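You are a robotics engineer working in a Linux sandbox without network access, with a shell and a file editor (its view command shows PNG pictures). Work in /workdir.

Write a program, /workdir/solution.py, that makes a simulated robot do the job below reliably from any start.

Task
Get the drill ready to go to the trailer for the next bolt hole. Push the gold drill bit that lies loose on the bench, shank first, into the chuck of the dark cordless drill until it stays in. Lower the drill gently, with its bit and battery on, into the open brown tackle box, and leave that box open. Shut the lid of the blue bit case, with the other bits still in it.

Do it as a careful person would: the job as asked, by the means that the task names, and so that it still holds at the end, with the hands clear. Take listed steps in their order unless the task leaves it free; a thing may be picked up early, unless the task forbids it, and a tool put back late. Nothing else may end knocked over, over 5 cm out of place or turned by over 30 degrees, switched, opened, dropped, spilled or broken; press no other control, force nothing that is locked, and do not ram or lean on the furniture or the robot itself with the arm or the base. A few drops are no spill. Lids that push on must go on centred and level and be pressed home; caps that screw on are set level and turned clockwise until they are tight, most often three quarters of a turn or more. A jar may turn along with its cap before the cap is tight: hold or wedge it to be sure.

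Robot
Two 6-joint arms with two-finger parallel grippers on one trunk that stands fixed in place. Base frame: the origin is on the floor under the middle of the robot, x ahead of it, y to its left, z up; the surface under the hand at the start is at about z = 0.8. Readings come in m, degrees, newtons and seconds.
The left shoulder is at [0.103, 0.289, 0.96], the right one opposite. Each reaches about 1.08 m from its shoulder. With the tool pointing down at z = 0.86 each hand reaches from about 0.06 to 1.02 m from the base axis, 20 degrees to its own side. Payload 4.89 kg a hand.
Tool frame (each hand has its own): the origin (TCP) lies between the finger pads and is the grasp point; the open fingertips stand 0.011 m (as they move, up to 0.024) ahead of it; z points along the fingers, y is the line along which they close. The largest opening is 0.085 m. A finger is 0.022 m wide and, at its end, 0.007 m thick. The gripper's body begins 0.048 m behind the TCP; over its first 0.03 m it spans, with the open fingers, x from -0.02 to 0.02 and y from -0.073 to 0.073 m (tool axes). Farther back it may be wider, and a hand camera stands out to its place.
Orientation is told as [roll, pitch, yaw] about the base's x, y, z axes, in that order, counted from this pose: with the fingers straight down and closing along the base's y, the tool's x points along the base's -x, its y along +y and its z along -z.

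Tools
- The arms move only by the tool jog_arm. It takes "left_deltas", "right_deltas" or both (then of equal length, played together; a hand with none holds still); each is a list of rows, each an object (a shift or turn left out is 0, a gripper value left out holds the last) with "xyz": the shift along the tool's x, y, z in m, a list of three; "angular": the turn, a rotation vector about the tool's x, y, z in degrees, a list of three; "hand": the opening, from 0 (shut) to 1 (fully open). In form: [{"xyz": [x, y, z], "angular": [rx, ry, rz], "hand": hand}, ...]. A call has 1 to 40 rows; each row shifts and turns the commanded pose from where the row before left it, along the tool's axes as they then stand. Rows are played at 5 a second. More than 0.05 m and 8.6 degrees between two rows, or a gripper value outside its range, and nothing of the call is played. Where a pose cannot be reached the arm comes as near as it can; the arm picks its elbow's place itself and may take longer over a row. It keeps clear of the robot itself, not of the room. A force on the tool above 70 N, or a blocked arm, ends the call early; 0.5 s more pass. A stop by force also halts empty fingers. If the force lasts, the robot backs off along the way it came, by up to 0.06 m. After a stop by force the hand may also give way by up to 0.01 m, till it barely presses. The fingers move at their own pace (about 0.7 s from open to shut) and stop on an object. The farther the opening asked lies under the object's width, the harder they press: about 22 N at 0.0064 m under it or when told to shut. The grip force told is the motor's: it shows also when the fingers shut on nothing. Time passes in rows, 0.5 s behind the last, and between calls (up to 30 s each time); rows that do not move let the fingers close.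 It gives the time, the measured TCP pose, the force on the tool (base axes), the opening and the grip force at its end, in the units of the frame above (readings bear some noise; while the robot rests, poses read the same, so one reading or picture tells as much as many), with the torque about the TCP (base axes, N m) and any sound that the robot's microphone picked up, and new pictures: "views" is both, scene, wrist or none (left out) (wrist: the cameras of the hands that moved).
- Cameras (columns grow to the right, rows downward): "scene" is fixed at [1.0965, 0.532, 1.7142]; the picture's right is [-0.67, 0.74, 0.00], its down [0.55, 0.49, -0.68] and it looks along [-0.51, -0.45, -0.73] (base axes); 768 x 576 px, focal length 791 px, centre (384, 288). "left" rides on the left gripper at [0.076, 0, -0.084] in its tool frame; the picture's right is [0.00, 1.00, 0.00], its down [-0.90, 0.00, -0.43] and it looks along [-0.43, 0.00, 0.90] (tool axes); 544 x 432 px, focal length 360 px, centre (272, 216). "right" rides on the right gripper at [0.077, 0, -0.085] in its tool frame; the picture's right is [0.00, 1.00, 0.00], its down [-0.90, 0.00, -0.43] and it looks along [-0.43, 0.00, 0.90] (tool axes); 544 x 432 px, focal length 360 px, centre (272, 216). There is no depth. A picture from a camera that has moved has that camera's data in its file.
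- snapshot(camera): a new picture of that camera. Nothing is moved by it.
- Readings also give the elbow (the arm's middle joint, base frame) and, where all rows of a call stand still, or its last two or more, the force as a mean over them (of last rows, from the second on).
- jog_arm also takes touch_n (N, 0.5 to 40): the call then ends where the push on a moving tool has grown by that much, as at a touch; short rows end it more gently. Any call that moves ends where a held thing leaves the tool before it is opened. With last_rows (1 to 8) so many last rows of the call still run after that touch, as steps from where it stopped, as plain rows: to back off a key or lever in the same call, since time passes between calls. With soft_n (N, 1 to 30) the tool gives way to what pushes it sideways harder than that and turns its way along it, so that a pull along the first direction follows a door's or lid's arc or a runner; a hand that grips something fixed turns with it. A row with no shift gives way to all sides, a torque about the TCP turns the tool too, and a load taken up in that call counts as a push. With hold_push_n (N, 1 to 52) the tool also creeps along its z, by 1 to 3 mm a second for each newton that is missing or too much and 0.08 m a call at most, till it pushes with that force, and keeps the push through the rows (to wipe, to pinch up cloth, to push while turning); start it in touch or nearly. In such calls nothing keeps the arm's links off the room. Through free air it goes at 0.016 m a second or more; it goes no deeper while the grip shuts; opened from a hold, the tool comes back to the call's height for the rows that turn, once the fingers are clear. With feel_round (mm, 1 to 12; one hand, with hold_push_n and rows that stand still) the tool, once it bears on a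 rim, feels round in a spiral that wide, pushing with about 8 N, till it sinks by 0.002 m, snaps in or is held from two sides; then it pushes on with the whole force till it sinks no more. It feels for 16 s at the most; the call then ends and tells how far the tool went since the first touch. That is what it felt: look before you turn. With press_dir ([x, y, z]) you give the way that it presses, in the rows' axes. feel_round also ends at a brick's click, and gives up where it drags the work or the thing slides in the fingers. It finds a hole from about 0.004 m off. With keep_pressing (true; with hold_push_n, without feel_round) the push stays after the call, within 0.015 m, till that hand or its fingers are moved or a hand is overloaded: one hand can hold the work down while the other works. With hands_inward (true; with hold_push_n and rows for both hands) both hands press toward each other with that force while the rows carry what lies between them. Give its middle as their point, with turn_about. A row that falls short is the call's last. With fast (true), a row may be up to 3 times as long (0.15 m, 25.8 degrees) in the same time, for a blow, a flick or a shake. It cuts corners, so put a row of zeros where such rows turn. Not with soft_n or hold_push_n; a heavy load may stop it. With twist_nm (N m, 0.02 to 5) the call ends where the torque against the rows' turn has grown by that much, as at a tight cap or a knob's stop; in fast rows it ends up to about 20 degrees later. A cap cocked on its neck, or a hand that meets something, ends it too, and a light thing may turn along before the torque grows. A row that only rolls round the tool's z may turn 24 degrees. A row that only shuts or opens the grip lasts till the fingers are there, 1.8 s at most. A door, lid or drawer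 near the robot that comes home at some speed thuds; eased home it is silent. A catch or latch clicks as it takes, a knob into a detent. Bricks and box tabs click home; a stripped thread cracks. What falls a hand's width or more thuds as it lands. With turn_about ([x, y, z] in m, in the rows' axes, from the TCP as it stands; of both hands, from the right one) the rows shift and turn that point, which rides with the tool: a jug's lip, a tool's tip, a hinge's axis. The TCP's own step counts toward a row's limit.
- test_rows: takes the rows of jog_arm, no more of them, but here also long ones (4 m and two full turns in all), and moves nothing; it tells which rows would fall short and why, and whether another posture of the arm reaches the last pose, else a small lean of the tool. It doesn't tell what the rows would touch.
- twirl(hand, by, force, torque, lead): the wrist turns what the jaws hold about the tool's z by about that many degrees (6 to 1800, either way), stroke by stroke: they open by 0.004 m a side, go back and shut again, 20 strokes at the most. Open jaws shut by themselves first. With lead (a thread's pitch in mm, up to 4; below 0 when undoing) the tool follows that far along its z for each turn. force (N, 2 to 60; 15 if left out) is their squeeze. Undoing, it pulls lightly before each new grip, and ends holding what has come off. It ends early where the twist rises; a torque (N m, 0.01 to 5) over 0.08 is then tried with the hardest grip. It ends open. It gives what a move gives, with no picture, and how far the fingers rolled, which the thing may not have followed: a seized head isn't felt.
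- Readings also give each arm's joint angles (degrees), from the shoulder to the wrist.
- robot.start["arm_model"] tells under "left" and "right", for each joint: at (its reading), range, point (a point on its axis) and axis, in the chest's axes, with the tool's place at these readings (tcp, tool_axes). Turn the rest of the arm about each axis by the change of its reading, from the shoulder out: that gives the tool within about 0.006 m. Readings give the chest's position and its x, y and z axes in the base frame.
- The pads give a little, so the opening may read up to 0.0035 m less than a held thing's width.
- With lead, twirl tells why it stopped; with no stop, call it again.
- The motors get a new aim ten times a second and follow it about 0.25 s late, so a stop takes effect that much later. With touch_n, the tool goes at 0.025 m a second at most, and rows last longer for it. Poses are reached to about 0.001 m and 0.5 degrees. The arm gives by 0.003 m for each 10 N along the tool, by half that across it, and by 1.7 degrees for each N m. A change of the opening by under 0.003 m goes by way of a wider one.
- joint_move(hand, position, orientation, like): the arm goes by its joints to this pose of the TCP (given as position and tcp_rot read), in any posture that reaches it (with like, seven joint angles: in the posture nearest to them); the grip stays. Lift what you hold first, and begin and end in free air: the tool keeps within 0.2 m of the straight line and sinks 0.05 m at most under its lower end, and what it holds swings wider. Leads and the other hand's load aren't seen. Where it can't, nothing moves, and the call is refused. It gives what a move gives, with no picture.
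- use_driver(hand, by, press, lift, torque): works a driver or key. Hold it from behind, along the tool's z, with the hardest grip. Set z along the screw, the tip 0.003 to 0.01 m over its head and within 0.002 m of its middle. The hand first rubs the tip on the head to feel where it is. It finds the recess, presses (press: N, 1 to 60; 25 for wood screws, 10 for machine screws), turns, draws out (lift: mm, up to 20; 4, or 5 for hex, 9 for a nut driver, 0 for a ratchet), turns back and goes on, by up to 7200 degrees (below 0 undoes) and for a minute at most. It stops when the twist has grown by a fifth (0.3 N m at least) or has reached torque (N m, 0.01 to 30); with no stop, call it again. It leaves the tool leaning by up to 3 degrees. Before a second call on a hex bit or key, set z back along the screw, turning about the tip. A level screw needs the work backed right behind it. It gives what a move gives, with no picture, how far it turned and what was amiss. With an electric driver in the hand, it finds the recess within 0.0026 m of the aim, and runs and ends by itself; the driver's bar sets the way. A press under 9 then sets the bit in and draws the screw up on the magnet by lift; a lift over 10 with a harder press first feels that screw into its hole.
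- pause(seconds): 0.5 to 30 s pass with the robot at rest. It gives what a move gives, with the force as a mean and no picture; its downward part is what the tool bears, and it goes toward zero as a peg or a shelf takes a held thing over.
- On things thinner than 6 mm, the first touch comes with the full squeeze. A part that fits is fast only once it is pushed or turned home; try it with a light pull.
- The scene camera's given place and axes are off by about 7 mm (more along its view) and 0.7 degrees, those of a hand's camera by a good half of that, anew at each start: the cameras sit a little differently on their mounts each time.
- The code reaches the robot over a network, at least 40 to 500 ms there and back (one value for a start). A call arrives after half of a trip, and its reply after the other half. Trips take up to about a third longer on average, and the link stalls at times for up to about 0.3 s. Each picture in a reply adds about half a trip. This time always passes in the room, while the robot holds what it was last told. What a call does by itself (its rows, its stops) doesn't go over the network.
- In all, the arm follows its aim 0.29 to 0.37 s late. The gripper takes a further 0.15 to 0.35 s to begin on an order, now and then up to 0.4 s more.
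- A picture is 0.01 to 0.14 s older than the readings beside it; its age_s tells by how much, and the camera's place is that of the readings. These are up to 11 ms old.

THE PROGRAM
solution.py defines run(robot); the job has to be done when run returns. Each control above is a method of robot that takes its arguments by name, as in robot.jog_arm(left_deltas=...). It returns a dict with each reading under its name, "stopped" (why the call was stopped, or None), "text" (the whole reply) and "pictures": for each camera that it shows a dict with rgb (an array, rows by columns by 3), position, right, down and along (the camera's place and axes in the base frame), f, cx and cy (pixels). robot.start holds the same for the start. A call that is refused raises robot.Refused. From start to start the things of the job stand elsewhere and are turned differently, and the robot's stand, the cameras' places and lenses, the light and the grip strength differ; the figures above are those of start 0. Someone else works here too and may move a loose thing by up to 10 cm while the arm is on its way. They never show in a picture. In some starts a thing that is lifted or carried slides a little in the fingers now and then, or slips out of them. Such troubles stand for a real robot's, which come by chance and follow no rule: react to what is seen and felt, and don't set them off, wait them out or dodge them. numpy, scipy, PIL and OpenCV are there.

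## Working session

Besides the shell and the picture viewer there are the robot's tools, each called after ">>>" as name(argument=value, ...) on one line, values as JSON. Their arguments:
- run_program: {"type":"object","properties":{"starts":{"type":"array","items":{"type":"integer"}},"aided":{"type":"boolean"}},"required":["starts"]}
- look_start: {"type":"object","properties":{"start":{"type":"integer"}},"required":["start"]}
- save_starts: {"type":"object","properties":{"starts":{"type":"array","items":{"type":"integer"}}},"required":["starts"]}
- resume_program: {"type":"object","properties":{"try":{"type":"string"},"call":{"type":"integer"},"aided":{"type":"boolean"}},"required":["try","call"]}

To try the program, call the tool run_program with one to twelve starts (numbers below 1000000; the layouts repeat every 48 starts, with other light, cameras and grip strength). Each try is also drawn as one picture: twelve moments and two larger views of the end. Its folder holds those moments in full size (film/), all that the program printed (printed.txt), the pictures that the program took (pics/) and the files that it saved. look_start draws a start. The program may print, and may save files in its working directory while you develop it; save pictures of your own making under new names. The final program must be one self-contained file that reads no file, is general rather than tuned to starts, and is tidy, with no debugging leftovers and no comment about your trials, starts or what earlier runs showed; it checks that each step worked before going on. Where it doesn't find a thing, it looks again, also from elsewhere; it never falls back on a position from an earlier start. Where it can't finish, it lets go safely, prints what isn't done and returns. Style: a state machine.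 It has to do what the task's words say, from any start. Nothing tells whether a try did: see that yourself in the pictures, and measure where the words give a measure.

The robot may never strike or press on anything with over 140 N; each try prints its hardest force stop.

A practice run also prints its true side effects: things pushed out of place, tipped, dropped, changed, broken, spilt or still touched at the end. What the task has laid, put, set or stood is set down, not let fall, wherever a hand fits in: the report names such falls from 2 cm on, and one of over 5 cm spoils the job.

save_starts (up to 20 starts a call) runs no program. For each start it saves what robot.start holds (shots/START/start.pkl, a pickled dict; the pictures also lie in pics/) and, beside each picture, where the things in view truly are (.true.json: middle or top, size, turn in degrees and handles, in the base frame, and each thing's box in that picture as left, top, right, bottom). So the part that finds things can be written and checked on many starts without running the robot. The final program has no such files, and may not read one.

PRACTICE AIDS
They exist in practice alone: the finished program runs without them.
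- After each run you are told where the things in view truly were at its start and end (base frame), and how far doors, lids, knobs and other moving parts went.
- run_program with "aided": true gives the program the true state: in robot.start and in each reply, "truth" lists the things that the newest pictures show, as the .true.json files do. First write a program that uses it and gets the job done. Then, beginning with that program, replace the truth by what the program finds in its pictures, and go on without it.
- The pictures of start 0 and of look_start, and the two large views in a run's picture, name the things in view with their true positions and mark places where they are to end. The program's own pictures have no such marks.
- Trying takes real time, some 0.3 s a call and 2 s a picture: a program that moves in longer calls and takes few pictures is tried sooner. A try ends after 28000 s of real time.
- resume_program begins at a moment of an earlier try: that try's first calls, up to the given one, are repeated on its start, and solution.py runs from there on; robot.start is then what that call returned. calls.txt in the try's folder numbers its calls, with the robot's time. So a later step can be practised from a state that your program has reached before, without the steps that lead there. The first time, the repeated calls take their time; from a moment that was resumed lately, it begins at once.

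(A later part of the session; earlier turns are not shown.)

View /workdir/tmp/a.png

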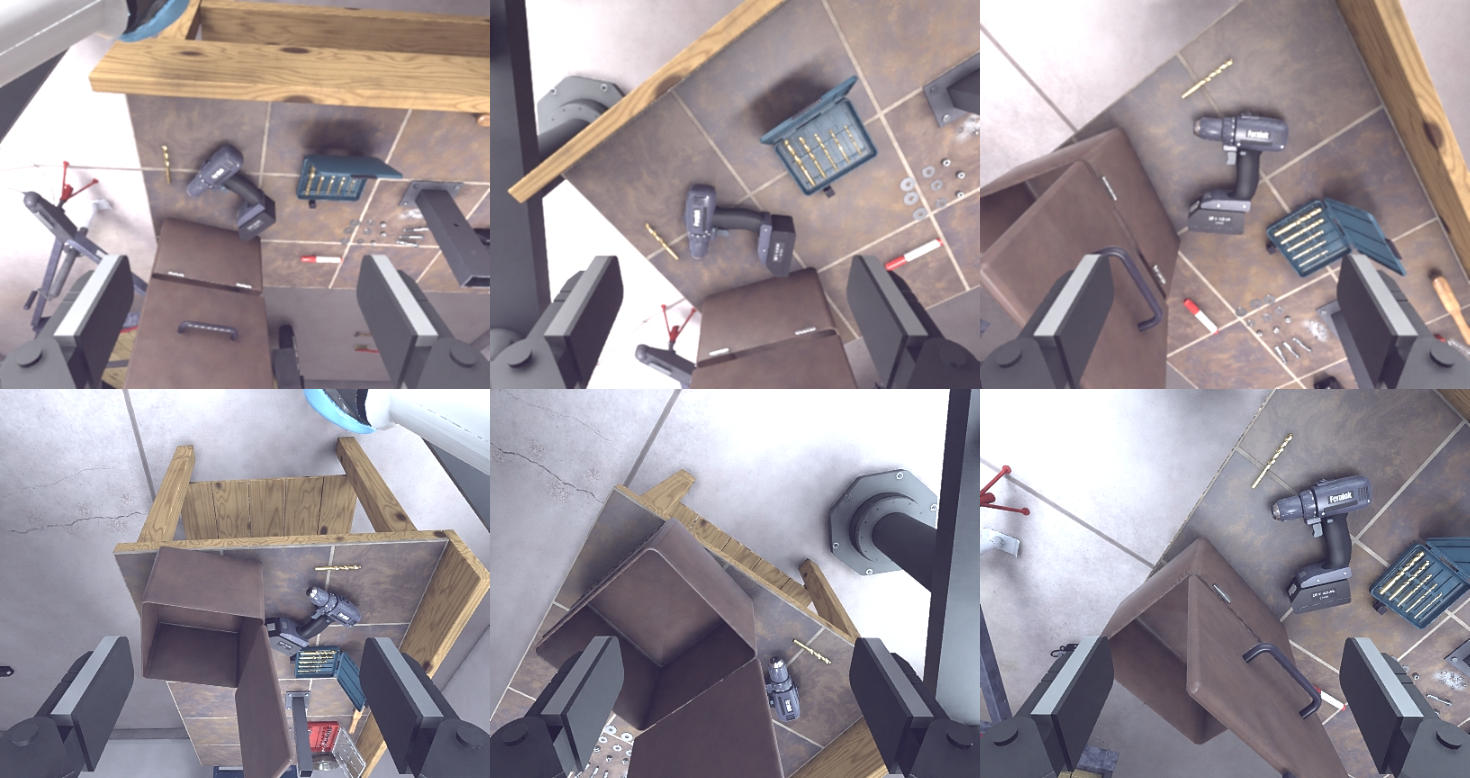

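```bash
cd /workdir && wc -l src/*.py && cat src/a_*.py src/b_*.py src/c_*.py
```

```text
  118 src/a_geometry.py
   85 src/b_arm.py
  110 src/c_things.py
  145 src/d_plan.py
   88 src/e_driver.py
  234 src/f_views.py
  283 src/g_find.py
  272 src/h_tasks.py
  198 src/i_lookout.py
  254 src/j_job.py
 1787 total
import functools
import itertools
from dataclasses import dataclass, replace

import cv2
import numpy as np
from scipy.ndimage import map_coordinates
from scipy.optimize import least_squares
from scipy.spatial import ConvexHull
from scipy.spatial.transform import Rotation

# ======================================================================================
# Geometry: poses are 4 x 4 matrices, lengths are in metres and angles in degrees.
# ======================================================================================

EX, EY, EZ = np.eye(3)
HANDS = ("left", "right")


def unit(v):
    v = np.asarray(v, float)
    return v / np.maximum(np.linalg.norm(v, axis=-1, keepdims=True), 1e-12)


def pose(position=(0, 0, 0), rotation=np.eye(3)):
    position, rotation = np.asarray(position, float), np.asarray(rotation, float)
    out = np.zeros(np.broadcast_shapes(position.shape[:-1], rotation.shape[:-2]) + (4, 4))
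    out[..., :3, :3], out[..., :3, 3], out[..., 3, 3] = rotation, position, 1
    return out


def turn(axis, degrees, about=(0, 0, 0)):
    """The pose that turns space about an axis through a point."""
    vector = unit(axis) * np.radians(np.asarray(degrees, float))[..., None]
    rotation = Rotation.from_rotvec(vector.reshape(-1, 3)).as_matrix()
    rotation = rotation.reshape(vector.shape + (3,))
    return pose(about - rotation @ np.asarray(about, float), rotation)


def aimed(position, z, x):
    """The pose at a position whose z is given and whose x comes nearest to the given x."""
    z = unit(z)
    x = unit(x - z * np.sum(x * z, axis=-1, keepdims=True))
    return pose(position, np.stack(np.broadcast_arrays(x, np.cross(z, x), z), axis=-1))


def placed(place):
    """The pose of an (x, y, yaw) on the floor plan."""
    place = np.asarray(place, float)
    return pose(place * (1, 1, 0), turn(EZ, place[..., 2])[..., :3, :3])


def nudge(values):
    """The pose of a shift followed by a rotation vector."""
    return pose(values[:3], Rotation.from_rotvec(values[3:], degrees=True).as_matrix())


def inverse(poses):
    back = np.swapaxes(poses[..., :3, :3], -1, -2)
    return pose(-(back @ poses[..., :3, 3:])[..., 0], back)


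def apply(poses, points):
    points = np.asarray(points, float)
    if points.ndim == 1:
        return poses[..., :3, :3] @ points + poses[..., :3, 3]
    return points @ np.swapaxes(poses[..., :3, :3], -1, -2) + poses[..., None, :3, 3]


def turn_between(a, b):
    """The rotation vector that leads from pose a to pose b, in the axes of a."""
    return Rotation.from_matrix(a[:3, :3].T @ b[:3, :3]).as_rotvec(degrees=True)


def gap(a, b):
    """The distance and the angle between two poses."""
    return np.linalg.norm(a[:3, 3] - b[:3, 3]), np.linalg.norm(turn_between(a, b))


def line(a, b, step=0.01, angle=3.0):
    """Even steps from pose a (left out) to pose b."""
    distance, degrees = gap(a, b)
    count = max(1, int(np.ceil(max(distance / step, degrees / angle) - 1e-6)))
    share = np.arange(1, count + 1)[:, None] / count
    turns = Rotation.from_rotvec(share * turn_between(a, b), degrees=True).as_matrix()
    return pose(a[:3, 3] + share * (b[:3, 3] - a[:3, 3]), a[:3, :3] @ turns)


def beads(a, b, radius, count):
    """A row of spheres (x, y, z, radius) from a to b."""
    return np.column_stack([np.linspace(a, b, count), np.full(count, radius)])


def carried(spheres, frame):
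    return np.column_stack([apply(frame, spheres[:, :3]), spheres[:, 3]])


def block(low, high, frame=np.eye(4), rounding=0.0):
    """A cuboid between two corners in a frame, as (pose of its middle, half sizes, rounding)."""
    low, high = np.asarray(low, float), np.asarray(high, float)
    return frame @ pose((low + high) / 2), np.abs(high - low) / 2, rounding


def rod(a, b, radius):
    """The capsule round the line from a to b, as a rounded cuboid."""
    along = np.subtract(b, a)
    return block(np.full(3, -radius), radius + np.linalg.norm(along) * EZ,
                 aimed(a, along, np.array([0.31, 0.53, 0.79])), radius)


def moved(blocks, frame):
    return [(frame @ middle, half, rounding) for middle, half, rounding in blocks]


def grown(blocks, by):
    return [(middle, half + by, rounding + by) for middle, half, rounding in blocks]


# ======================================================================================
# The arms: kinematics, and the spheres that stand for their links and hands.
# ======================================================================================

SHOULDER = {"left": np.array([0.06, 0.42, 0.96]), "right": np.array([0.06, -0.42, 0.96])}
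INWARD = {"left": -1.0, "right": 1.0}
UPPER_ARM, FOREARM, WRIST_ASIDE, WRIST_AHEAD, WRIST_TO_TCP = 0.425, 0.392, 0.134, 0.1, 0.2421
JOINT_LOW = np.array([-160, -88, 10, -60, 14, -172.0])
JOINT_HIGH = np.array([160, 108, 156, 220, 166, 172.0])
TOOL_DOWN = np.diag([-1.0, 1.0, -1.0])
FULL_OPENING = 0.085
PAD_HALF_WIDTH = 0.011
CAMERA_MOUNT = aimed((0.0769, 0, -0.08465), (-0.4297, 0, 0.9030), EY)
ARM_MARGIN, HAND_MARGIN = 0.008, 0.003
LINKS = ((0, 1, 0.056, 8), (1, 2, 0.062, 4), (3, 4, 0.041, 14), (5, 6, 0.043, 6),
         (7, 8, 0.043, 4), (9, 10, 0.042, 5))
LINK_RADII = np.concatenate([np.full(count, radius) for _, _, radius, count in LINKS])


def fingertip(opening):
    """How far the fingertips stand ahead of the TCP at an opening."""
    return 0.0244 - 0.0134 * (opening / FULL_OPENING) ** 2.6


def forward(hand, joints):
    """The tool's poses and the middles of the link spheres for rows of joint angles."""
    heading, lift, elbow, pitch, swing, roll = np.radians(joints).T[..., None]
    out = np.cos(heading) * EX + np.sin(heading) * EY
    left = np.cross(EZ, out)
    inward = INWARD[hand] * left
    upper = SHOULDER[hand] + UPPER_ARM * (np.sin(lift) * out + np.cos(lift) * EZ)
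    fore = upper + FOREARM * (np.sin(lift + elbow) * out + np.cos(lift + elbow) * EZ)
    dip = lift + elbow - pitch
    ahead = np.cos(dip) * out - np.sin(dip) * EZ
    bend = fore + WRIST_ASIDE * inward
    wrist = bend + WRIST_AHEAD * ahead
    z = np.sin(swing) * np.cross(left, ahead) + np.cos(swing) * left
    x = -np.cos(roll) * ahead - np.sin(roll) * np.cross(ahead, z)
    ends = (SHOULDER[hand] + 0.138 * inward, upper + 0.138 * inward, upper, upper + 0.007 * inward,
            fore + 0.007 * inward, fore - 0.015 * inward, bend, bend - 0.015 * ahead, wrist,
            wrist - 0.02 * z, wrist + 0.085 * z)
    links = [np.linspace(ends[a], ends[b], count, axis=1) for a, b, _, count in LINKS]
    return aimed(wrist + WRIST_TO_TCP * z, z, x), np.concatenate(links, axis=1)


def joints_for(hand, tools):
    """Joint angles for rows of tool poses; NaN where a pose is out of reach."""
    x, z = tools[:, :3, 0], tools[:, :3, 2]
    wrist = tools[:, :3, 3] - WRIST_TO_TCP * z - SHOULDER[hand]
    with np.errstate(invalid="ignore"):
        reach = np.sqrt(wrist[:, 0] ** 2 + wrist[:, 1] ** 2 - WRIST_ASIDE ** 2)
        heading = np.arctan2(wrist[:, 1], wrist[:, 0]) - np.arctan2(INWARD[hand] * WRIST_ASIDE, reach)
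        out = np.cos(heading)[:, None] * EX + np.sin(heading)[:, None] * EY
        dip = np.arctan2(-np.sum(z * out, 1), -z[:, 2])
        swing = np.arccos(np.sum(z * np.cross(EZ, out), 1))
        far, high = reach - WRIST_AHEAD * np.cos(dip), wrist[:, 2] + WRIST_AHEAD * np.sin(dip)
        elbow = np.arccos((far ** 2 + high ** 2 - UPPER_ARM ** 2 - FOREARM ** 2)
                          / (2 * UPPER_ARM * FOREARM))
    lift = np.arctan2(far, high) - np.arctan2(FOREARM * np.sin(elbow), UPPER_ARM + FOREARM * np.cos(elbow))
    ahead = np.cos(dip)[:, None] * out - np.sin(dip)[:, None] * EZ
    roll = np.arctan2(-np.sum(x * np.cross(ahead, z), 1), -np.sum(x * ahead, 1))
    return np.degrees(np.column_stack([heading, lift, elbow, lift + elbow - dip, swing, roll]))


def hand_spheres(opening):
    """The gripper and its camera as spheres in the tool frame, margins included."""
    tip, half = fingertip(opening), opening / 2
    body = [beads((0, 0, -0.160), (0, 0, -0.128), 0.040, 2),
            beads((0, -0.020, -0.068), (0, 0.020, -0.068), 0.020, 3),
            beads((0, -0.028, -0.094), (0, 0.028, -0.094), 0.020, 3),
            beads((0.026, 0, -0.112), (0.054, 0, -0.116), 0.013, 2),
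            [(0.084, 0, -0.098, 0.021)]]
    fingers = []
    for side in (-1, 1):
        body.append(beads((-0.043, side * 0.009, -0.091), (-0.043, side * 0.009, -0.109), 0.013, 2))
        body.append(beads((0, side * (half + 0.020), tip - 0.053),
                          (0, side * (0.050 + 0.2 * half), -0.061 - 0.5 * half), 0.017, 3))
        for x in (-0.007, 0, 0.007):
            fingers.append([(x, side * (half + 0.004), tip - 0.004, 0.004)])
        for x in (-0.0055, 0.0055):
            fingers.append(beads((x, side * (half + 0.0065), tip - 0.012),
                                 (x, side * (half + 0.008), tip - 0.036), 0.0065, 3))
    return np.vstack([np.vstack(body) + (0, 0, 0, HAND_MARGIN), *fingers])


# ======================================================================================
# The things of the job: their sizes and shapes, each in its own frame. Blocks stand for them
# in planning; hulls (the corners of convex parts) stand for them in pictures.
# ======================================================================================

BENCH_Z = 0.8


def slab(low, high, rounding=0.0, frame=np.eye(4)):
    """The hull of a cuboid whose edges along z are rounded."""
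    angles = np.radians(np.add.outer([0, 90, 180, 270], [0, 45, 90] if rounding else [45])).ravel()
    around = np.column_stack([np.cos(angles), np.sin(angles)])
    quarter = np.repeat([(1, 1), (0, 1), (0, 0), (1, 0)], len(around) // 4, axis=0)
    rim = np.where(quarter, np.subtract(high[:2], rounding), np.add(low[:2], rounding)) + rounding * around
    return apply(frame, [(x, y, z) for z in (low[2], high[2]) for x, y in rim])


def spindle(*stations, y=0.0):
    """The hull of a round body along z, from its (z, radius) stations."""
    return np.array([(radius * np.cos(a), y + radius * np.sin(a), z)
                     for z, radius in stations for a in np.arange(12) * np.pi / 6])


def prism(half_width, *outline):
    """The hull of an outline in (y, z), drawn out to both sides along x."""
    return np.array([(x, y, z) for x in (-half_width, half_width) for y, z in outline])


# The bench's frame lies at the inner foot of its backboard's free end; x runs along that board.
BENCH_TOP = slab((0.0, -0.80, BENCH_Z), (1.3, 0.0, BENCH_Z))
BOARD_HULLS = [slab((0, 0, BENCH_Z), (1.3, 0.025, BENCH_Z + 0.15))]
BENCH_BLOCKS = [block((-0.3, -1.2, 0.6), (2, 0.3, BENCH_Z)),
                block((-0.005, -0.005, 0.6), (2, 0.03, BENCH_Z + 0.155)),
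                block((0.70, -0.40, BENCH_Z), (0.88, -0.26, BENCH_Z + 0.28))]

# The box's frame lies under its middle; x points to its hinge.
BOX_X, BOX_Y, BOX_WALL, BOX_FLOOR, BOX_RIM = 0.130, 0.150, 0.004, BENCH_Z + 0.004, BENCH_Z + 0.19
BOX_LID = pose((0.127, 0, BOX_RIM + 0.015)) @ turn(EY, 98)
BOX_HULLS = [slab((-0.129, -0.149, BENCH_Z), (0.129, 0.149, BOX_RIM), 0.018),
             slab((-0.260, -0.147, -0.012), (0.0, 0.147, -0.002), 0.008, BOX_LID)]
BOX_BLOCKS = [block((-BOX_X, -BOX_Y, BENCH_Z), (BOX_WALL - BOX_X, BOX_Y, BOX_RIM)),
              block((BOX_X - BOX_WALL, -BOX_Y, BENCH_Z), (BOX_X + 0.005, BOX_Y, BOX_RIM + 0.015)),
              block((-BOX_X, -BOX_Y, BENCH_Z), (BOX_X, BOX_WALL - BOX_Y, BOX_RIM)),
              block((-BOX_X, BOX_Y - BOX_WALL, BENCH_Z), (BOX_X, BOX_Y, BOX_RIM)),
              block((-0.282, -BOX_Y, -0.016), (0.004, BOX_Y, 0.004), BOX_LID),
              block((-0.145, -0.072, 0.0), (-0.112, 0.072, 0.048), BOX_LID)]

# The case's frame lies under the middle of its hinge; x points to its front.
CASE_HINGE, CASE_DEPTH, CASE_HALF = np.array([0, 0, BENCH_Z + 0.02]), 0.143, 0.085


def case_lid(angle):
    return pose(CASE_HINGE) @ turn(EY, -angle)


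def case_hulls(angle):
    return [slab((0.003, -CASE_HALF, BENCH_Z), (CASE_DEPTH, CASE_HALF, BENCH_Z + 0.02), 0.014),
            slab((0.003, -CASE_HALF, 0.0), (CASE_DEPTH, CASE_HALF, 0.005), 0.010, case_lid(angle))]


def case_blocks(angle):
    return [block((-0.005, -0.088, BENCH_Z), (0.17, 0.088, BENCH_Z + 0.025)),
            block((0.0, -0.088, -0.004), (0.160, 0.088, 0.010), case_lid(angle))]


# The drill's frame lies in the chuck's mouth: z points out of the chuck, y away from the battery.
DRILL_HULLS = [
    spindle((0.0, 0.012), (-0.010, 0.017)),
    spindle((-0.010, 0.018), (-0.018, 0.020), (-0.053, 0.020)),
    spindle((-0.053, 0.023), (-0.080, 0.026)),
    spindle((-0.080, 0.027), (-0.100, 0.029), (-0.170, 0.028), (-0.181, 0.020), y=0.001),
    slab((-0.017, -0.137, 0.020), (0.017, -0.091, 0.135), 0.016, turn(EX, 90)),
    prism(0.008, (-0.065, -0.090), (-0.065, -0.072), (-0.030, -0.066), (-0.030, -0.090)),
    prism(0.031, (-0.154, -0.124), (-0.154, -0.024), (-0.143, -0.027), (-0.135, -0.065), (-0.135, -0.124)),
    prism(0.037, (-0.205, -0.116), (-0.205, 0.001), (-0.180, 0.001), (-0.154, -0.027), (-0.154, -0.116))]
DRILL_BLOCKS = [
    block((-0.016, -0.016, -0.030), (0.016, 0.016, 0.0), rounding=0.008),
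    block((-0.021, -0.021, -0.075), (0.021, 0.021, -0.008), rounding=0.015),
    block((-0.027, -0.027, -0.100), (0.027, 0.027, -0.052), rounding=0.015),
    block((-0.029, -0.030, -0.182), (0.029, 0.036, -0.080), rounding=0.015),
    block((-0.014, -0.040, -0.090), (0.014, -0.025, -0.058)),
    block((-0.031, -0.037, -0.106), (0.031, -0.027, -0.092)),
    block((-0.008, -0.066, -0.090), (0.008, -0.040, -0.070)),
    block((-0.031, -0.154, -0.125), (0.031, -0.131, -0.055)),
    block((-0.031, -0.154, -0.055), (0.031, -0.138, -0.024)),
    block((-0.037, -0.205, -0.116), (0.037, -0.154, -0.027)),
    block((-0.037, -0.205, -0.030), (0.037, -0.180, 0.001)),
    block((-0.037, -0.037, -0.020), (0.037, 0.0, 0.002), pose((0, -0.155, -0.026)) @ turn(EX, -45))]
DRILL_HANDLE = block((-0.0215, -0.140, -0.137), (0.0215, -0.020, -0.091), rounding=0.010)
DRILL_SPHERES = np.vstack(
    [beads((0, 0, -0.016), (0, 0, -0.060), 0.021, 3), beads((0, 0.002, -0.085), (0, 0.002, -0.157), 0.031, 5),
     beads((0, -0.045, -0.114), (0, -0.130, -0.114), 0.024, 4)]
    + [beads((x, *a), (x, *b), 0.012, count) for x in (-0.029, 0.029) for a, b, count in
       (((-0.197, -0.108), (-0.197, -0.007), 8), ((-0.182, -0.007), (-0.146, -0.034), 3),
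        ((-0.172, -0.108), (-0.144, -0.116), 2))])
# The ways in which the drill can lie: on its back with the chuck up, on either side, or on its battery.
ON_BACK, UPRIGHT = 0, 3
DRILL_RESTS = [pose((0, 0, BENCH_Z + 0.176)) @ turn(EX, 18.9),
               *[pose((0, 0, BENCH_Z + 0.028)) @ turn(EY, side * 90) @ turn(EZ, -side * 3.3) for side in (-1, 1)],
               pose((0, 0, BENCH_Z + 0.205)) @ turn(EX, 90)]

# The bit's frame lies in the end of its shank; z points to its tip.
BIT_LENGTH, BIT_RADIUS, CHUCK_DEPTH = 0.116, 0.0045, 0.022
BIT_HULL = spindle((0, BIT_RADIUS), (BIT_LENGTH - 0.003, BIT_RADIUS), (BIT_LENGTH, 0.001))
BIT_BLOCK = rod((0, 0, 0), BIT_LENGTH * EZ, BIT_RADIUS)
BIT_SPHERES = beads(0.004 * EZ, (BIT_LENGTH - 0.004) * EZ, BIT_RADIUS + 0.002, 10)
BIT_REST = pose((-BIT_LENGTH / 2, 0, BENCH_Z + BIT_RADIUS)) @ turn(EY, 90)
SEATED = pose((0, 0, -CHUCK_DEPTH))
```

```bash
cd /workdir && cat src/d_*.py src/e_*.py
```

```text
# ======================================================================================
# Planning: clearance among cuboids, and paths through joint space.
# ======================================================================================

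STAND = [block((-0.13, -0.56, 0.70), (0.17, 0.56, 0.80)), block((-0.13, -0.04, 0.8), (-0.05, 0.04, 2.0))]
JOINT_SWEEP = np.array([1.0, 1.0, 0.8, 0.5, 0.4, 0.2])


def arm_blocks(hand, tool):
    """An arm at rest as cuboids; the last of them holds its fingers."""
    links = forward(hand, joints_for(hand, tool[None]))[1][0]
    ends = np.cumsum([0] + [count for *_, count in LINKS])
    blocks = [rod(links[a], links[b - 1], LINK_RADII[a]) for a, b in zip(ends[:-1], ends[1:])]
    return blocks + [block((-0.056, -0.045, -0.16), (0.04, 0.045, -0.075), tool),
                     block((0.04, -0.025, -0.13), (0.107, 0.025, -0.075), tool),
                     block((-0.021, -0.075, -0.11), (0.021, 0.075, -0.048), tool),
                     block((-0.021, -0.075, -0.048), (0.021, 0.075, 0.025), tool)]


def sphere_gaps(middles, radii, blocks):
    """For each row of spheres, the least gap to each cuboid that is anywhere near."""
    low, high = middles.min(axis=(0, 1)), middles.max(axis=(0, 1))
    middles, gaps = middles.astype(np.float32), [np.ones(len(middles))]
    for frame, half, rounding in blocks:
        axes = frame[:3, :3]
        if np.all(np.abs(((low + high) / 2 - frame[:3, 3]) @ axes) < half + (high - low) / 2 @ np.abs(axes) + 0.11):
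            over = np.abs((middles - frame[:3, 3].astype(np.float32)) @ axes.astype(np.float32))
            over -= (half - rounding).astype(np.float32)
            inside = np.minimum(np.maximum(np.maximum(over[..., 0], over[..., 1]), over[..., 2]), 0)
            np.maximum(over, 0, out=over)
            distance = np.sqrt(np.einsum("...i,...i", over, over)) + inside
            gaps.append((distance - radii).min(axis=1) - rounding)
    return np.column_stack(gaps)


class Space:
    """One arm among obstacles. `load` is what it holds, as spheres in the tool frame;
    `touched` are obstacles that the fingers and the load, but nothing else, may meet."""

    def __init__(self, hand, blocks, opening, load=(), touched=()):
        self.hand, self.blocks, self.touched = hand, list(blocks) + STAND, list(touched)
        self.spheres = hand_spheres(opening)
        self.bulky = np.nonzero(self.spheres[:, 2] < -0.03)[0]
        self.outer = np.arange(0, len(self.spheres), 5)
        self.load = np.arange(len(self.spheres), len(self.spheres) + len(load))
        self.spheres = np.vstack([self.spheres, *load])

    def gaps(self, joints):
        """For rows of joint angles: the gaps beyond the margins to the obstacles, to the arm itself
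        and to the joints' limits; -1 where out of range."""
        slack = 0.0015 * np.minimum(joints - JOINT_LOW, JOINT_HIGH - joints)
        valid = np.all(slack >= 0, axis=1)
        if not valid.any():
            return np.full((len(joints), 1), -1.0)
        tools, links = forward(self.hand, joints[valid])
        spots, radii = apply(tools, self.spheres[:, :3]), self.spheres[:, 3]
        own = [(np.linalg.norm(spots[:, part, None] - links[:, None, reach], axis=-1)
                - radii[part, None] - LINK_RADII[reach]).min(axis=(1, 2), initial=1) - margin
               for part, reach, margin in ((self.outer, slice(0, 24, 2), 0.015), (self.load, slice(0, 35, 2), 0.003))]
        gaps = np.column_stack([sphere_gaps(links[:, 3:], LINK_RADII[3:] + ARM_MARGIN, self.blocks + self.touched),
                                sphere_gaps(spots, radii, self.blocks),
                                sphere_gaps(spots[:, self.bulky], radii[self.bulky], self.touched), *own, slack[valid]])
        out = np.full((len(joints), gaps.shape[1]), -1.0)
        out[valid] = gaps
        return out

    def room(self, joints):
        return np.concatenate([self.gaps(joints[k:k + 400]).min(axis=1) for k in range(0, len(joints), 400)] or [[]])

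    def room_at(self, tools):
        """The clearance at tool poses, in an array of any shape."""
        return self.room(joints_for(self.hand, tools.reshape(-1, 4, 4))).reshape(tools.shape[:-2])

    def escape(self, start, way, distance):
        """Tool poses that lead from a pose along a direction, swerving and tilting to keep some
        room, and the least room that they leave; they end early where none is left."""
        aside = np.vstack([np.zeros(3), *[k * aimed(EZ, way, np.array([1, 0.1, 0]))[:3, :2].T for k in (1, -1)]])
        shifts = pose(0.01 * unit(way) + 0.004 * aside)[:, None]
        tilts = np.array([np.eye(4)] + [turn(axis, k) for axis in np.eye(3) for k in (1.8, -1.8)])
        effort = np.add.outer(np.arange(5) > 0, 1.5 * (np.arange(7) > 0)).ravel() * 4e-6
        track, least = [start], float(self.room_at(start))
        while len(track) <= distance / 0.01 and least >= 0:
            options = (shifts @ track[-1] @ tilts).reshape(-1, 4, 4)
            gaps = self.gaps(joints_for(self.hand, options))
            best = np.argmin((np.maximum(0.018 - gaps, 0) ** 2 + np.maximum(0.004 - gaps, 0) * 0.05).sum(axis=1) + effort)
            track.append(options[best])
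            least = min(least, gaps[best].min())
        return np.array(track), least

    def path(self, start, goal, wanted=0.03):
        """Tool poses that lead from one pose to another with as much room as can be had."""
        ends = joints_for(self.hand, np.array([start, goal]))
        ends[0] = np.clip(ends[0], JOINT_LOW, JOINT_HIGH)
        at_ends = self.room(ends)
        if np.isnan(ends).any() or at_ends[1] < 0:
            return None
        for least in (wanted, wanted / 3, 0.0):
            def free(a, b):
                joints = self.between(a, b)
                away = np.abs((joints[:, None] - ends) * JOINT_SWEEP).max(axis=2)
                return self.room(joints) >= np.minimum(least, (at_ends - 0.002 + 0.0012 * away).min(axis=1))
            corners = self.search(ends, free)
            if corners is not None:
                joints = np.vstack([self.between(a, b) for a, b in zip(corners[:-1], corners[1:])])
                return forward(self.hand, joints)[0]
        return None

    @staticmethod
    def between(a, b):
        count = int(np.abs((b - a) * JOINT_SWEEP).max() / 1.0) + 1
        return np.linspace(a, b, count + 1)[1:]

    def search(self, ends, free):
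        """Grows a tree from either end until they join, then cuts the corners."""
        if free(*ends).all():
            return ends
        random = np.random.default_rng(0)
        low = np.maximum(JOINT_LOW, ends.min(axis=0) - (30, 45, 35, 35, 35, 40))
        high = np.minimum(JOINT_HIGH, ends.max(axis=0) + (30, 10, 30, 35, 35, 40))
        trees = [[[ends[0]]], [[ends[1]]]]

        def grow(tree, target):
            branch = min(tree, key=lambda b: np.abs((b[-1] - target) * JOINT_SWEEP).sum())
            clear = free(branch[-1], target)
            reached = len(clear) if clear.all() else int(np.argmin(clear)) - 2
            if reached > 0:
                tree.append(branch + [self.between(branch[-1], target)[reached - 1]])
            return reached > 0, clear.all()

        for attempt in range(300):
            one, other = trees[attempt % 2], trees[1 - attempt % 2]
            if grow(one, random.uniform(low, high))[0] and grow(other, one[-1][-1])[1]:
                corners = trees[0][-1] + trees[1][-1][-2::-1]
                break
        else:
            return None
        for _ in range(40):
            if len(corners) > 2:
                i, j = np.sort(random.choice(len(corners) - 1, 2, replace=False))
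                a, b = (corners[k] + random.uniform() * (corners[k + 1] - corners[k]) for k in (i, j))
                if free(a, b).all():
                    corners = corners[:i + 1] + [a, b] + corners[j + 1:]
        return corners


# ======================================================================================
# The robot's controls, in terms of poses.
# ======================================================================================

class Setback(Exception):
    """A step did not work out; the state machine looks again and decides anew."""


def pieces(start, poses, length, degrees):
    """Poses split into stretches of about a length or a turn."""
    steps = [max(np.divide(gap(a, b), (length, degrees))) for a, b in zip([start, *poses], poses)]
    shares = np.cumsum(steps) * np.ceil(sum(steps)) / (sum(steps) + 1e-6)
    return np.split(np.asarray(poses), 1 + np.nonzero(np.diff(shares.astype(int)))[0])


class Driver:
    """Moves the arms along poses and keeps the newest readings. `drift` corrects a hand's readings
    by what its last picture told of its pose."""

    def __init__(self, robot):
        self.robot, self.reading = robot, robot.start
        self.drift = {hand: np.eye(4) for hand in HANDS}

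    def tool_as_read(self, hand):
        angles = Rotation.from_euler("xyz", self.reading[hand + "_tcp_rot"], degrees=True)
        return pose(self.reading[hand + "_position"], angles.as_matrix() @ TOOL_DOWN)

    def tool(self, hand):
        return self.drift[hand] @ self.tool_as_read(hand)

    def opening(self, hand):
        return self.reading[hand + "_gripper_width"]

    def force(self, hand):
        """The mean force on the tool at rest."""
        self.reading = self.robot.pause(seconds=0.8)
        return np.array(self.reading[hand + "_mean force"])

    def jog(self, hand, rows, **options):
        """Plays rows; gives the reason for a stop, or None."""
        for first in range(0, len(rows), 40):
            self.reading = self.robot.jog_arm(**{hand + "_deltas": rows[first:first + 40]}, **options)
            if self.reading["stopped"]:
                return self.reading["stopped"]
        return None

    def follow(self, hand, poses, step=0.04, angle=7.5, **options):
        """Leads the tool through poses, easing in and out; gives the reason for a stop, or None."""
        track = [self.tool(hand)]
        for goal in poses:
            track.extend(line(track[-1], goal, step / 8, angle / 8))
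        rows_to = np.cumsum([0] + [max(np.divide(gap(a, b), (step, angle))) for a, b in zip(track, track[1:])])
        marks, here = [], 0.0
        while here < rows_to[-1] - 1e-6:
            here += min(1.0, 0.35 + 0.5 * here, 0.25 + 0.4 * (rows_to[-1] - here))
            marks.append(min(np.searchsorted(rows_to, here - 1e-6), len(track) - 1))
        rows = []
        for a, b in zip([0] + marks, marks):
            rows.append({"xyz": apply(inverse(track[a]), track[b][:3, 3]).tolist(),
                         "angular": turn_between(track[a], track[b]).tolist()})
        return self.jog(hand, rows + [{}], **options)

    def lead(self, hand, poses, length=0.25, **options):
        """Follows poses piece by piece, so that errors do not add up; a stop is a setback."""
        for piece in pieces(self.tool(hand), poses, length, 250 * length):
            stop = self.follow(hand, piece, **options)
            if stop:
                raise Setback(stop)

    def glide(self, hand, poses, touch_n=5):
        """Follows poses slowly through a tight place; a touch is a setback."""
        self.lead(hand, poses, 0.06, step=0.005, angle=1.5, touch_n=touch_n)

    def settle(self, hand, goal, within=0.0007):
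        """Takes out what a move has left of the way to its goal."""
        for _ in range(3):
            if np.any(np.greater(gap(self.tool(hand), goal), (within, 600 * within))):
                self.glide(hand, [goal])

    def inch(self, hand, shift):
        """A small step in the base's axes; gives the mean force after it."""
        stop = self.jog(hand, [{"xyz": (shift @ self.tool(hand)[:3, :3]).tolist()}] + [{}] * 4)
        if stop:
            raise Setback(stop)
        return np.array(self.reading[hand + "_mean force"])

    def grip(self, hand, *openings):
        self.jog(hand, [{"hand": float(np.clip(opening / FULL_OPENING, 0, 1))} for opening in openings] + [{}])
```

```bash
cd /workdir && cat src/f_*.py
```

```text
# ======================================================================================
# Pictures: their geometry, and what each pixel's colour says about the surface it shows.
# ======================================================================================

SURFACES = ("floor", "bench", "box", "case", "drill", "wood")
# For each surface: log of green, of red over green and of blue over green, then their spreads.
TINTS = np.array([(5.18, 0.032, -0.063, 0.22, 0.018, 0.022),
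                  (4.76, 0.076, -0.124, 0.21, 0.026, 0.036),
                  (4.41, 0.128, -0.118, 0.23, 0.020, 0.031),
                  (4.57, -0.170, 0.010, 0.26, 0.070, 0.060),
                  (4.40, 0.001, -0.006, 0.30, 0.023, 0.038),
                  (4.81, 0.157, -0.336, 0.33, 0.013, 0.034)], np.float32)
BLACK_LEVEL = np.array([-11.9, -15.6, -2.0], np.float32)


def tints(rgb, blur):
    logs = np.log(np.maximum(cv2.GaussianBlur(rgb.astype(np.float32), (0, 0), blur) - BLACK_LEVEL, 12))
    return np.stack([logs[..., 1], logs[..., 0] - logs[..., 1], logs[..., 2] - logs[..., 1]], axis=-1)


def likelihoods(tint):
    """How well a tint suits each surface, along a new first axis."""
    return np.stack([(1 + (tint - row[:3]) ** 2 @ (0.25 / row[3:] ** 2)) ** -3.5 / row[3:].prod() for row in TINTS])


def colour_cast(views):
    """The shift of tint under which the views of one camera suit the surfaces best."""
    seen = np.vstack([view.tint[::12, ::12][view.hidden[::12, ::12] == 0] for view in views])
    best = np.zeros(3, np.float32)
    for step in (0.018, 0.004):
        casts = [best + step * np.float32([0, a, b]) for a, b in itertools.product(range(-4, 5), repeat=2)]
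        best = max(casts, key=lambda cast: np.log(likelihoods(seen - cast).sum(axis=0) + 20).sum())
    return best


def grey(rgb, blur):
    return cv2.GaussianBlur(rgb.astype(np.float32).mean(axis=2), (0, 0), blur) + 10


def sample(image, pixels):
    return map_coordinates(image, [pixels[..., 1], pixels[..., 0]], order=1, mode="nearest")


def peak_of(values, steps):
    """For each row of values, the step at the middle of its highest peak."""
    weights = np.maximum(values - 0.6 * values.max(axis=1, keepdims=True), 0) + 1e-9
    weights *= np.abs(steps - steps[values.argmax(axis=1), None]) < 3
    return weights @ steps / weights.sum(axis=1)


def corners(solid):
    frame, half, _ = solid
    return apply(frame, list(itertools.product(*[(-h, h) for h in half])))


def finger_hulls(tool, opening):
    half, tip = opening / 2, fingertip(opening)
    rim = ((half - 0.002, tip), (half + 0.012, tip), (half - 0.002, -0.07), (half + 0.04, -0.05))
    return [apply(tool, [(x, side * y, z) for x in (-0.013, 0.0125) for y, z in rim]) for side in (-1, 1)]


def arm_hulls(hand, tool, opening):
    return finger_hulls(tool, opening) + [corners(solid) for solid in arm_blocks(hand, tool)[:-1]]


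class Camera:
    """How a hand's camera sits on its tool, and its colour cast."""

    def __init__(self):
        self.mount, self.cast = CAMERA_MOUNT, np.zeros(3, np.float32)


class View:
    """A hand camera's picture. `hidden` marks where the robot itself is in the way."""

    def __init__(self, camera, picture, opening, in_the_way):
        self.camera, self.rgb = camera, np.asarray(picture["rgb"], np.uint8)
        axes = np.column_stack([picture[key] for key in ("right", "down", "along")])
        self.tool = pose(picture["position"], Rotation.from_matrix(axes).as_matrix()) @ inverse(CAMERA_MOUNT)
        self.focal, self.middle = picture["f"], np.array([picture["cx"], picture["cy"]]) - 0.5
        self.size = np.array(self.rgb.shape[1::-1])
        self.tint = tints(self.rgb, 1.0)
        self.robot_hulls = finger_hulls(self.tool, opening) + in_the_way

    @property
    def frame(self):
        return self.tool @ self.camera.mount

    def hidden(self):
        return self.mask(self.robot_hulls)

    def shares(self):
        """For each surface, how likely each pixel is to show it."""
        likely = likelihoods(self.tint - self.camera.cast)
        likely[0] += 1
        tint = tints(self.rgb, 0.6) - self.camera.cast
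        golden = np.clip((0.25 * tint[..., 0] - tint[..., 2] - 1.28) / 0.3, 0, 1)
        return dict(zip(SURFACES, likely / likely.sum(axis=0)), bit=golden)

    def project(self, points):
        """The pixels of points; those behind the camera land far outside the picture."""
        seen = apply(inverse(self.frame), points)
        return self.middle + self.focal * seen[..., :2] / np.maximum(seen[..., 2:], 1e-5)

    def shows(self, pixels, border=2):
        return np.all((pixels >= border) & (pixels <= self.size - 1 - border), axis=-1)

    def rays(self, pixels):
        flat = (np.asarray(pixels, float) - self.middle) / self.focal
        return unit(np.concatenate([flat, np.ones_like(flat[..., :1])], axis=-1) @ self.frame[:3, :3].T)

    def on_level(self, pixels, z):
        """Where the rays of pixels meet the level plane at a height."""
        rays, origin = self.rays(pixels), self.frame[:3, 3]
        return origin + rays * (z - origin[2]) / np.minimum(rays[..., 2:], -1e-3)

    def mask(self, hulls, shrink=1):
        """The pixels that hulls cover, in the picture shrunk by a factor."""
        mask, back = np.zeros(self.size[::-1] // shrink, np.uint8), inverse(self.frame)
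        for hull in hulls:
            seen = apply(back, hull)
            ahead, behind = seen[seen[:, 2] > 0.02], seen[seen[:, 2] <= 0.02]
            if len(ahead):
                share = (ahead[:, None, 2:] - 0.02) / (ahead[:, None, 2:] - behind[:, 2:])
                seen = np.vstack([ahead, (ahead[:, None] + share * (behind - ahead[:, None])).reshape(-1, 3)])
                pixels = (self.middle + 0.5 + self.focal * seen[:, :2] / seen[:, 2:]) / shrink - 0.5
                cv2.fillConvexPoly(mask, cv2.convexHull(np.round(pixels * 8).astype(np.int32)), 1, shift=3)
        return mask

    def from_above(self, images, corner, cell, size):
        """Images of this view laid onto the level plane through a corner, and the warp that does so."""
        plan = np.column_stack([(cell, 0, 0, 0), (0, cell, 0, 0), (*corner, 1)])
        lens = np.column_stack([self.focal * EX, self.focal * EY, (*self.middle, 1), np.zeros(3)])
        warp = lens @ inverse(self.frame) @ plan
        return [cv2.warpPerspective(image, warp, size, flags=cv2.WARP_INVERSE_MAP + cv2.INTER_LINEAR)
                for image in images], warp

    def descent(self):
        """For each pixel, the sine of the angle at which its ray goes down."""
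        return -self.rays(np.indices(self.size).T)[..., 2].astype(np.float32)


# ======================================================================================
# Calibration of the hand cameras.
# ======================================================================================

MOUNT_ERROR = np.array([0.003, 0.003, 0.005, 0.35, 0.35, 0.35])
STRIP_X, STRIP_Y, STRIP_Z, STRIP_ASIDE = 0.011, (0.0435, 0.04855), (-0.0262, 0.0075), -0.0007


class Calibration:
    """Finds how the cameras truly sit: from the bright strips on the open fingers, and from the
    pattern of the bench top as seen from several sides."""

    def __init__(self, cameras):
        self.cameras, self.values = list(cameras), np.zeros(12)
        self.strips, self.patterns, self.matches = [], [], []

    def add_fingers(self, view):
        """Takes in a view with fully open fingers."""
        (inner, outer), (near, far) = STRIP_Y, STRIP_Z
        edges = ([(inner, z, -1, 0) for z in np.linspace(near + 0.003, far - 0.002, 10)]
                 + [(outer, z, 1, 0) for z in np.linspace(near + 0.003, far - 0.009, 8)]
                 + [(y, near, 0, -1) for y in np.linspace(inner + 0.0015, outer - 0.0015, 5)])
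        points = apply(view.tool, [(STRIP_X, side * y + STRIP_ASIDE, z) for side in (-1, 1) for y, z, _, _ in edges])
        outward = np.array([(0, side * y, z) for side in (-1, 1) for _, _, y, z in edges]) @ view.tool[:3, :3].T
        along = np.cross(outward, view.tool[:3, 0])
        image = grey(view.rgb, 0.8)
        shifts = np.array(list(itertools.product(np.arange(-0.015, 0.0151, 0.001), repeat=3)))[:, None]
        inside, outside = (sample(image, view.project(points + k * outward + shifts)) for k in (-0.0012, 0.0012))
        contrast = np.minimum(inside / outside, 2.5).mean(axis=1)
        if contrast.max() > 1.4:
            spots = points + shifts[contrast.argmax()]
            pixels = view.project(spots)
            normals = unit(view.project(spots + 1e-4 * along) - pixels)[:, ::-1] * (1, -1)
            normals *= np.sign(np.sum(normals * (view.project(spots + 1e-4 * outward) - pixels), axis=1))[:, None]
            steps = np.arange(-6.5, 6.6, 0.25)
            profiles = sample(image, pixels[:, None] + steps[:, None] * normals[:, None])
            pixels += peak_of(profiles[:, :-4] - profiles[:, 4:], steps[2:-2])[:, None] * normals
            self.strips.append((view, points, along, pixels))

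    def add_bench(self, view, bare):
        """Takes in a view, with a mask of where it shows the bare bench top."""
        (flat, valid), warp = view.from_above([np.log(grey(view.rgb, 0.6)), bare & (view.descent > 0.62)],
                                              (0.15, -0.55, BENCH_Z), 0.0015, (700, 740))
        pattern = cv2.GaussianBlur(flat, (0, 0), 1.3) - cv2.GaussianBlur(flat, (0, 0), 4)
        valid = cv2.erode(valid, np.ones((27, 27), np.uint8), borderValue=0)
        for earlier, other, also, other_warp in self.patterns[:10]:
            cells = self.same_spots(pattern, other, valid & also)
            if len(cells):
                self.matches.append((view, cv2.perspectiveTransform(cells[:, :1], warp)[:, 0],
                                     earlier, cv2.perspectiveTransform(cells[:, 1:], other_warp)[:, 0]))
        self.patterns.append((view, pattern, valid, warp))

    @staticmethod
    def same_spots(one, other, valid):
        """Pairs of cells that show the same spot in two patterns."""
        spots = cv2.goodFeaturesToTrack(one, 40, 0.02, 14, mask=valid, blockSize=15) if valid.any() else None
        pairs = []
        for x, y in [] if spots is None else spots[:, 0].astype(int):
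            likeness = cv2.matchTemplate(cv2.getRectSubPix(other, (45, 45), (int(x), int(y))),
                                         one[y - 12:y + 13, x - 12:x + 13], cv2.TM_CCOEFF_NORMED)
            _, best, _, (u, v) = cv2.minMaxLoc(likeness)
            if best > 0.75 and 0 < u < 20 and 0 < v < 20:
                near = likeness[v - 1:v + 2, u - 1:u + 2].astype(float)
                slope = np.array([near[1, 2] - near[1, 0], near[2, 1] - near[0, 1]]) / 2
                cross = (near[2, 2] + near[0, 0] - near[0, 2] - near[2, 0]) / 4
                bend = -np.array([[near[1, 2] + near[1, 0] - 2 * best, cross],
                                  [cross, near[2, 1] + near[0, 1] - 2 * best]])
                if np.linalg.eigvalsh(bend)[0] > 0.015:
                    pairs.append([(x, y), (x + u - 10, y + v - 10) + np.linalg.solve(bend, slope)])
        return np.array(pairs, float)

    def misfits(self, values):
        for camera, own in zip(self.cameras, values.reshape(2, 6) * MOUNT_ERROR):
            camera.mount = CAMERA_MOUNT @ nudge(own)
        misfits = [0.7 * values]
        for view, points, along, pixels in self.strips:
            expected = view.project(points)
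            way, off = unit(view.project(points + 1e-4 * along) - expected), pixels - expected
            misfits.append((off[:, 0] * way[:, 1] - off[:, 1] * way[:, 0]) / 0.4)
        for one, pixels, other, others in self.matches:
            apart = one.on_level(pixels, BENCH_Z) - other.on_level(others, BENCH_Z)
            misfits.append(apart[:, :2].ravel() / (0.0003 * np.sqrt(4 + len(apart))))
        return np.concatenate(misfits)

    def solve(self):
        self.values = least_squares(self.misfits, self.values, loss="soft_l1", max_nfev=25).x
        self.misfits(self.values)
```

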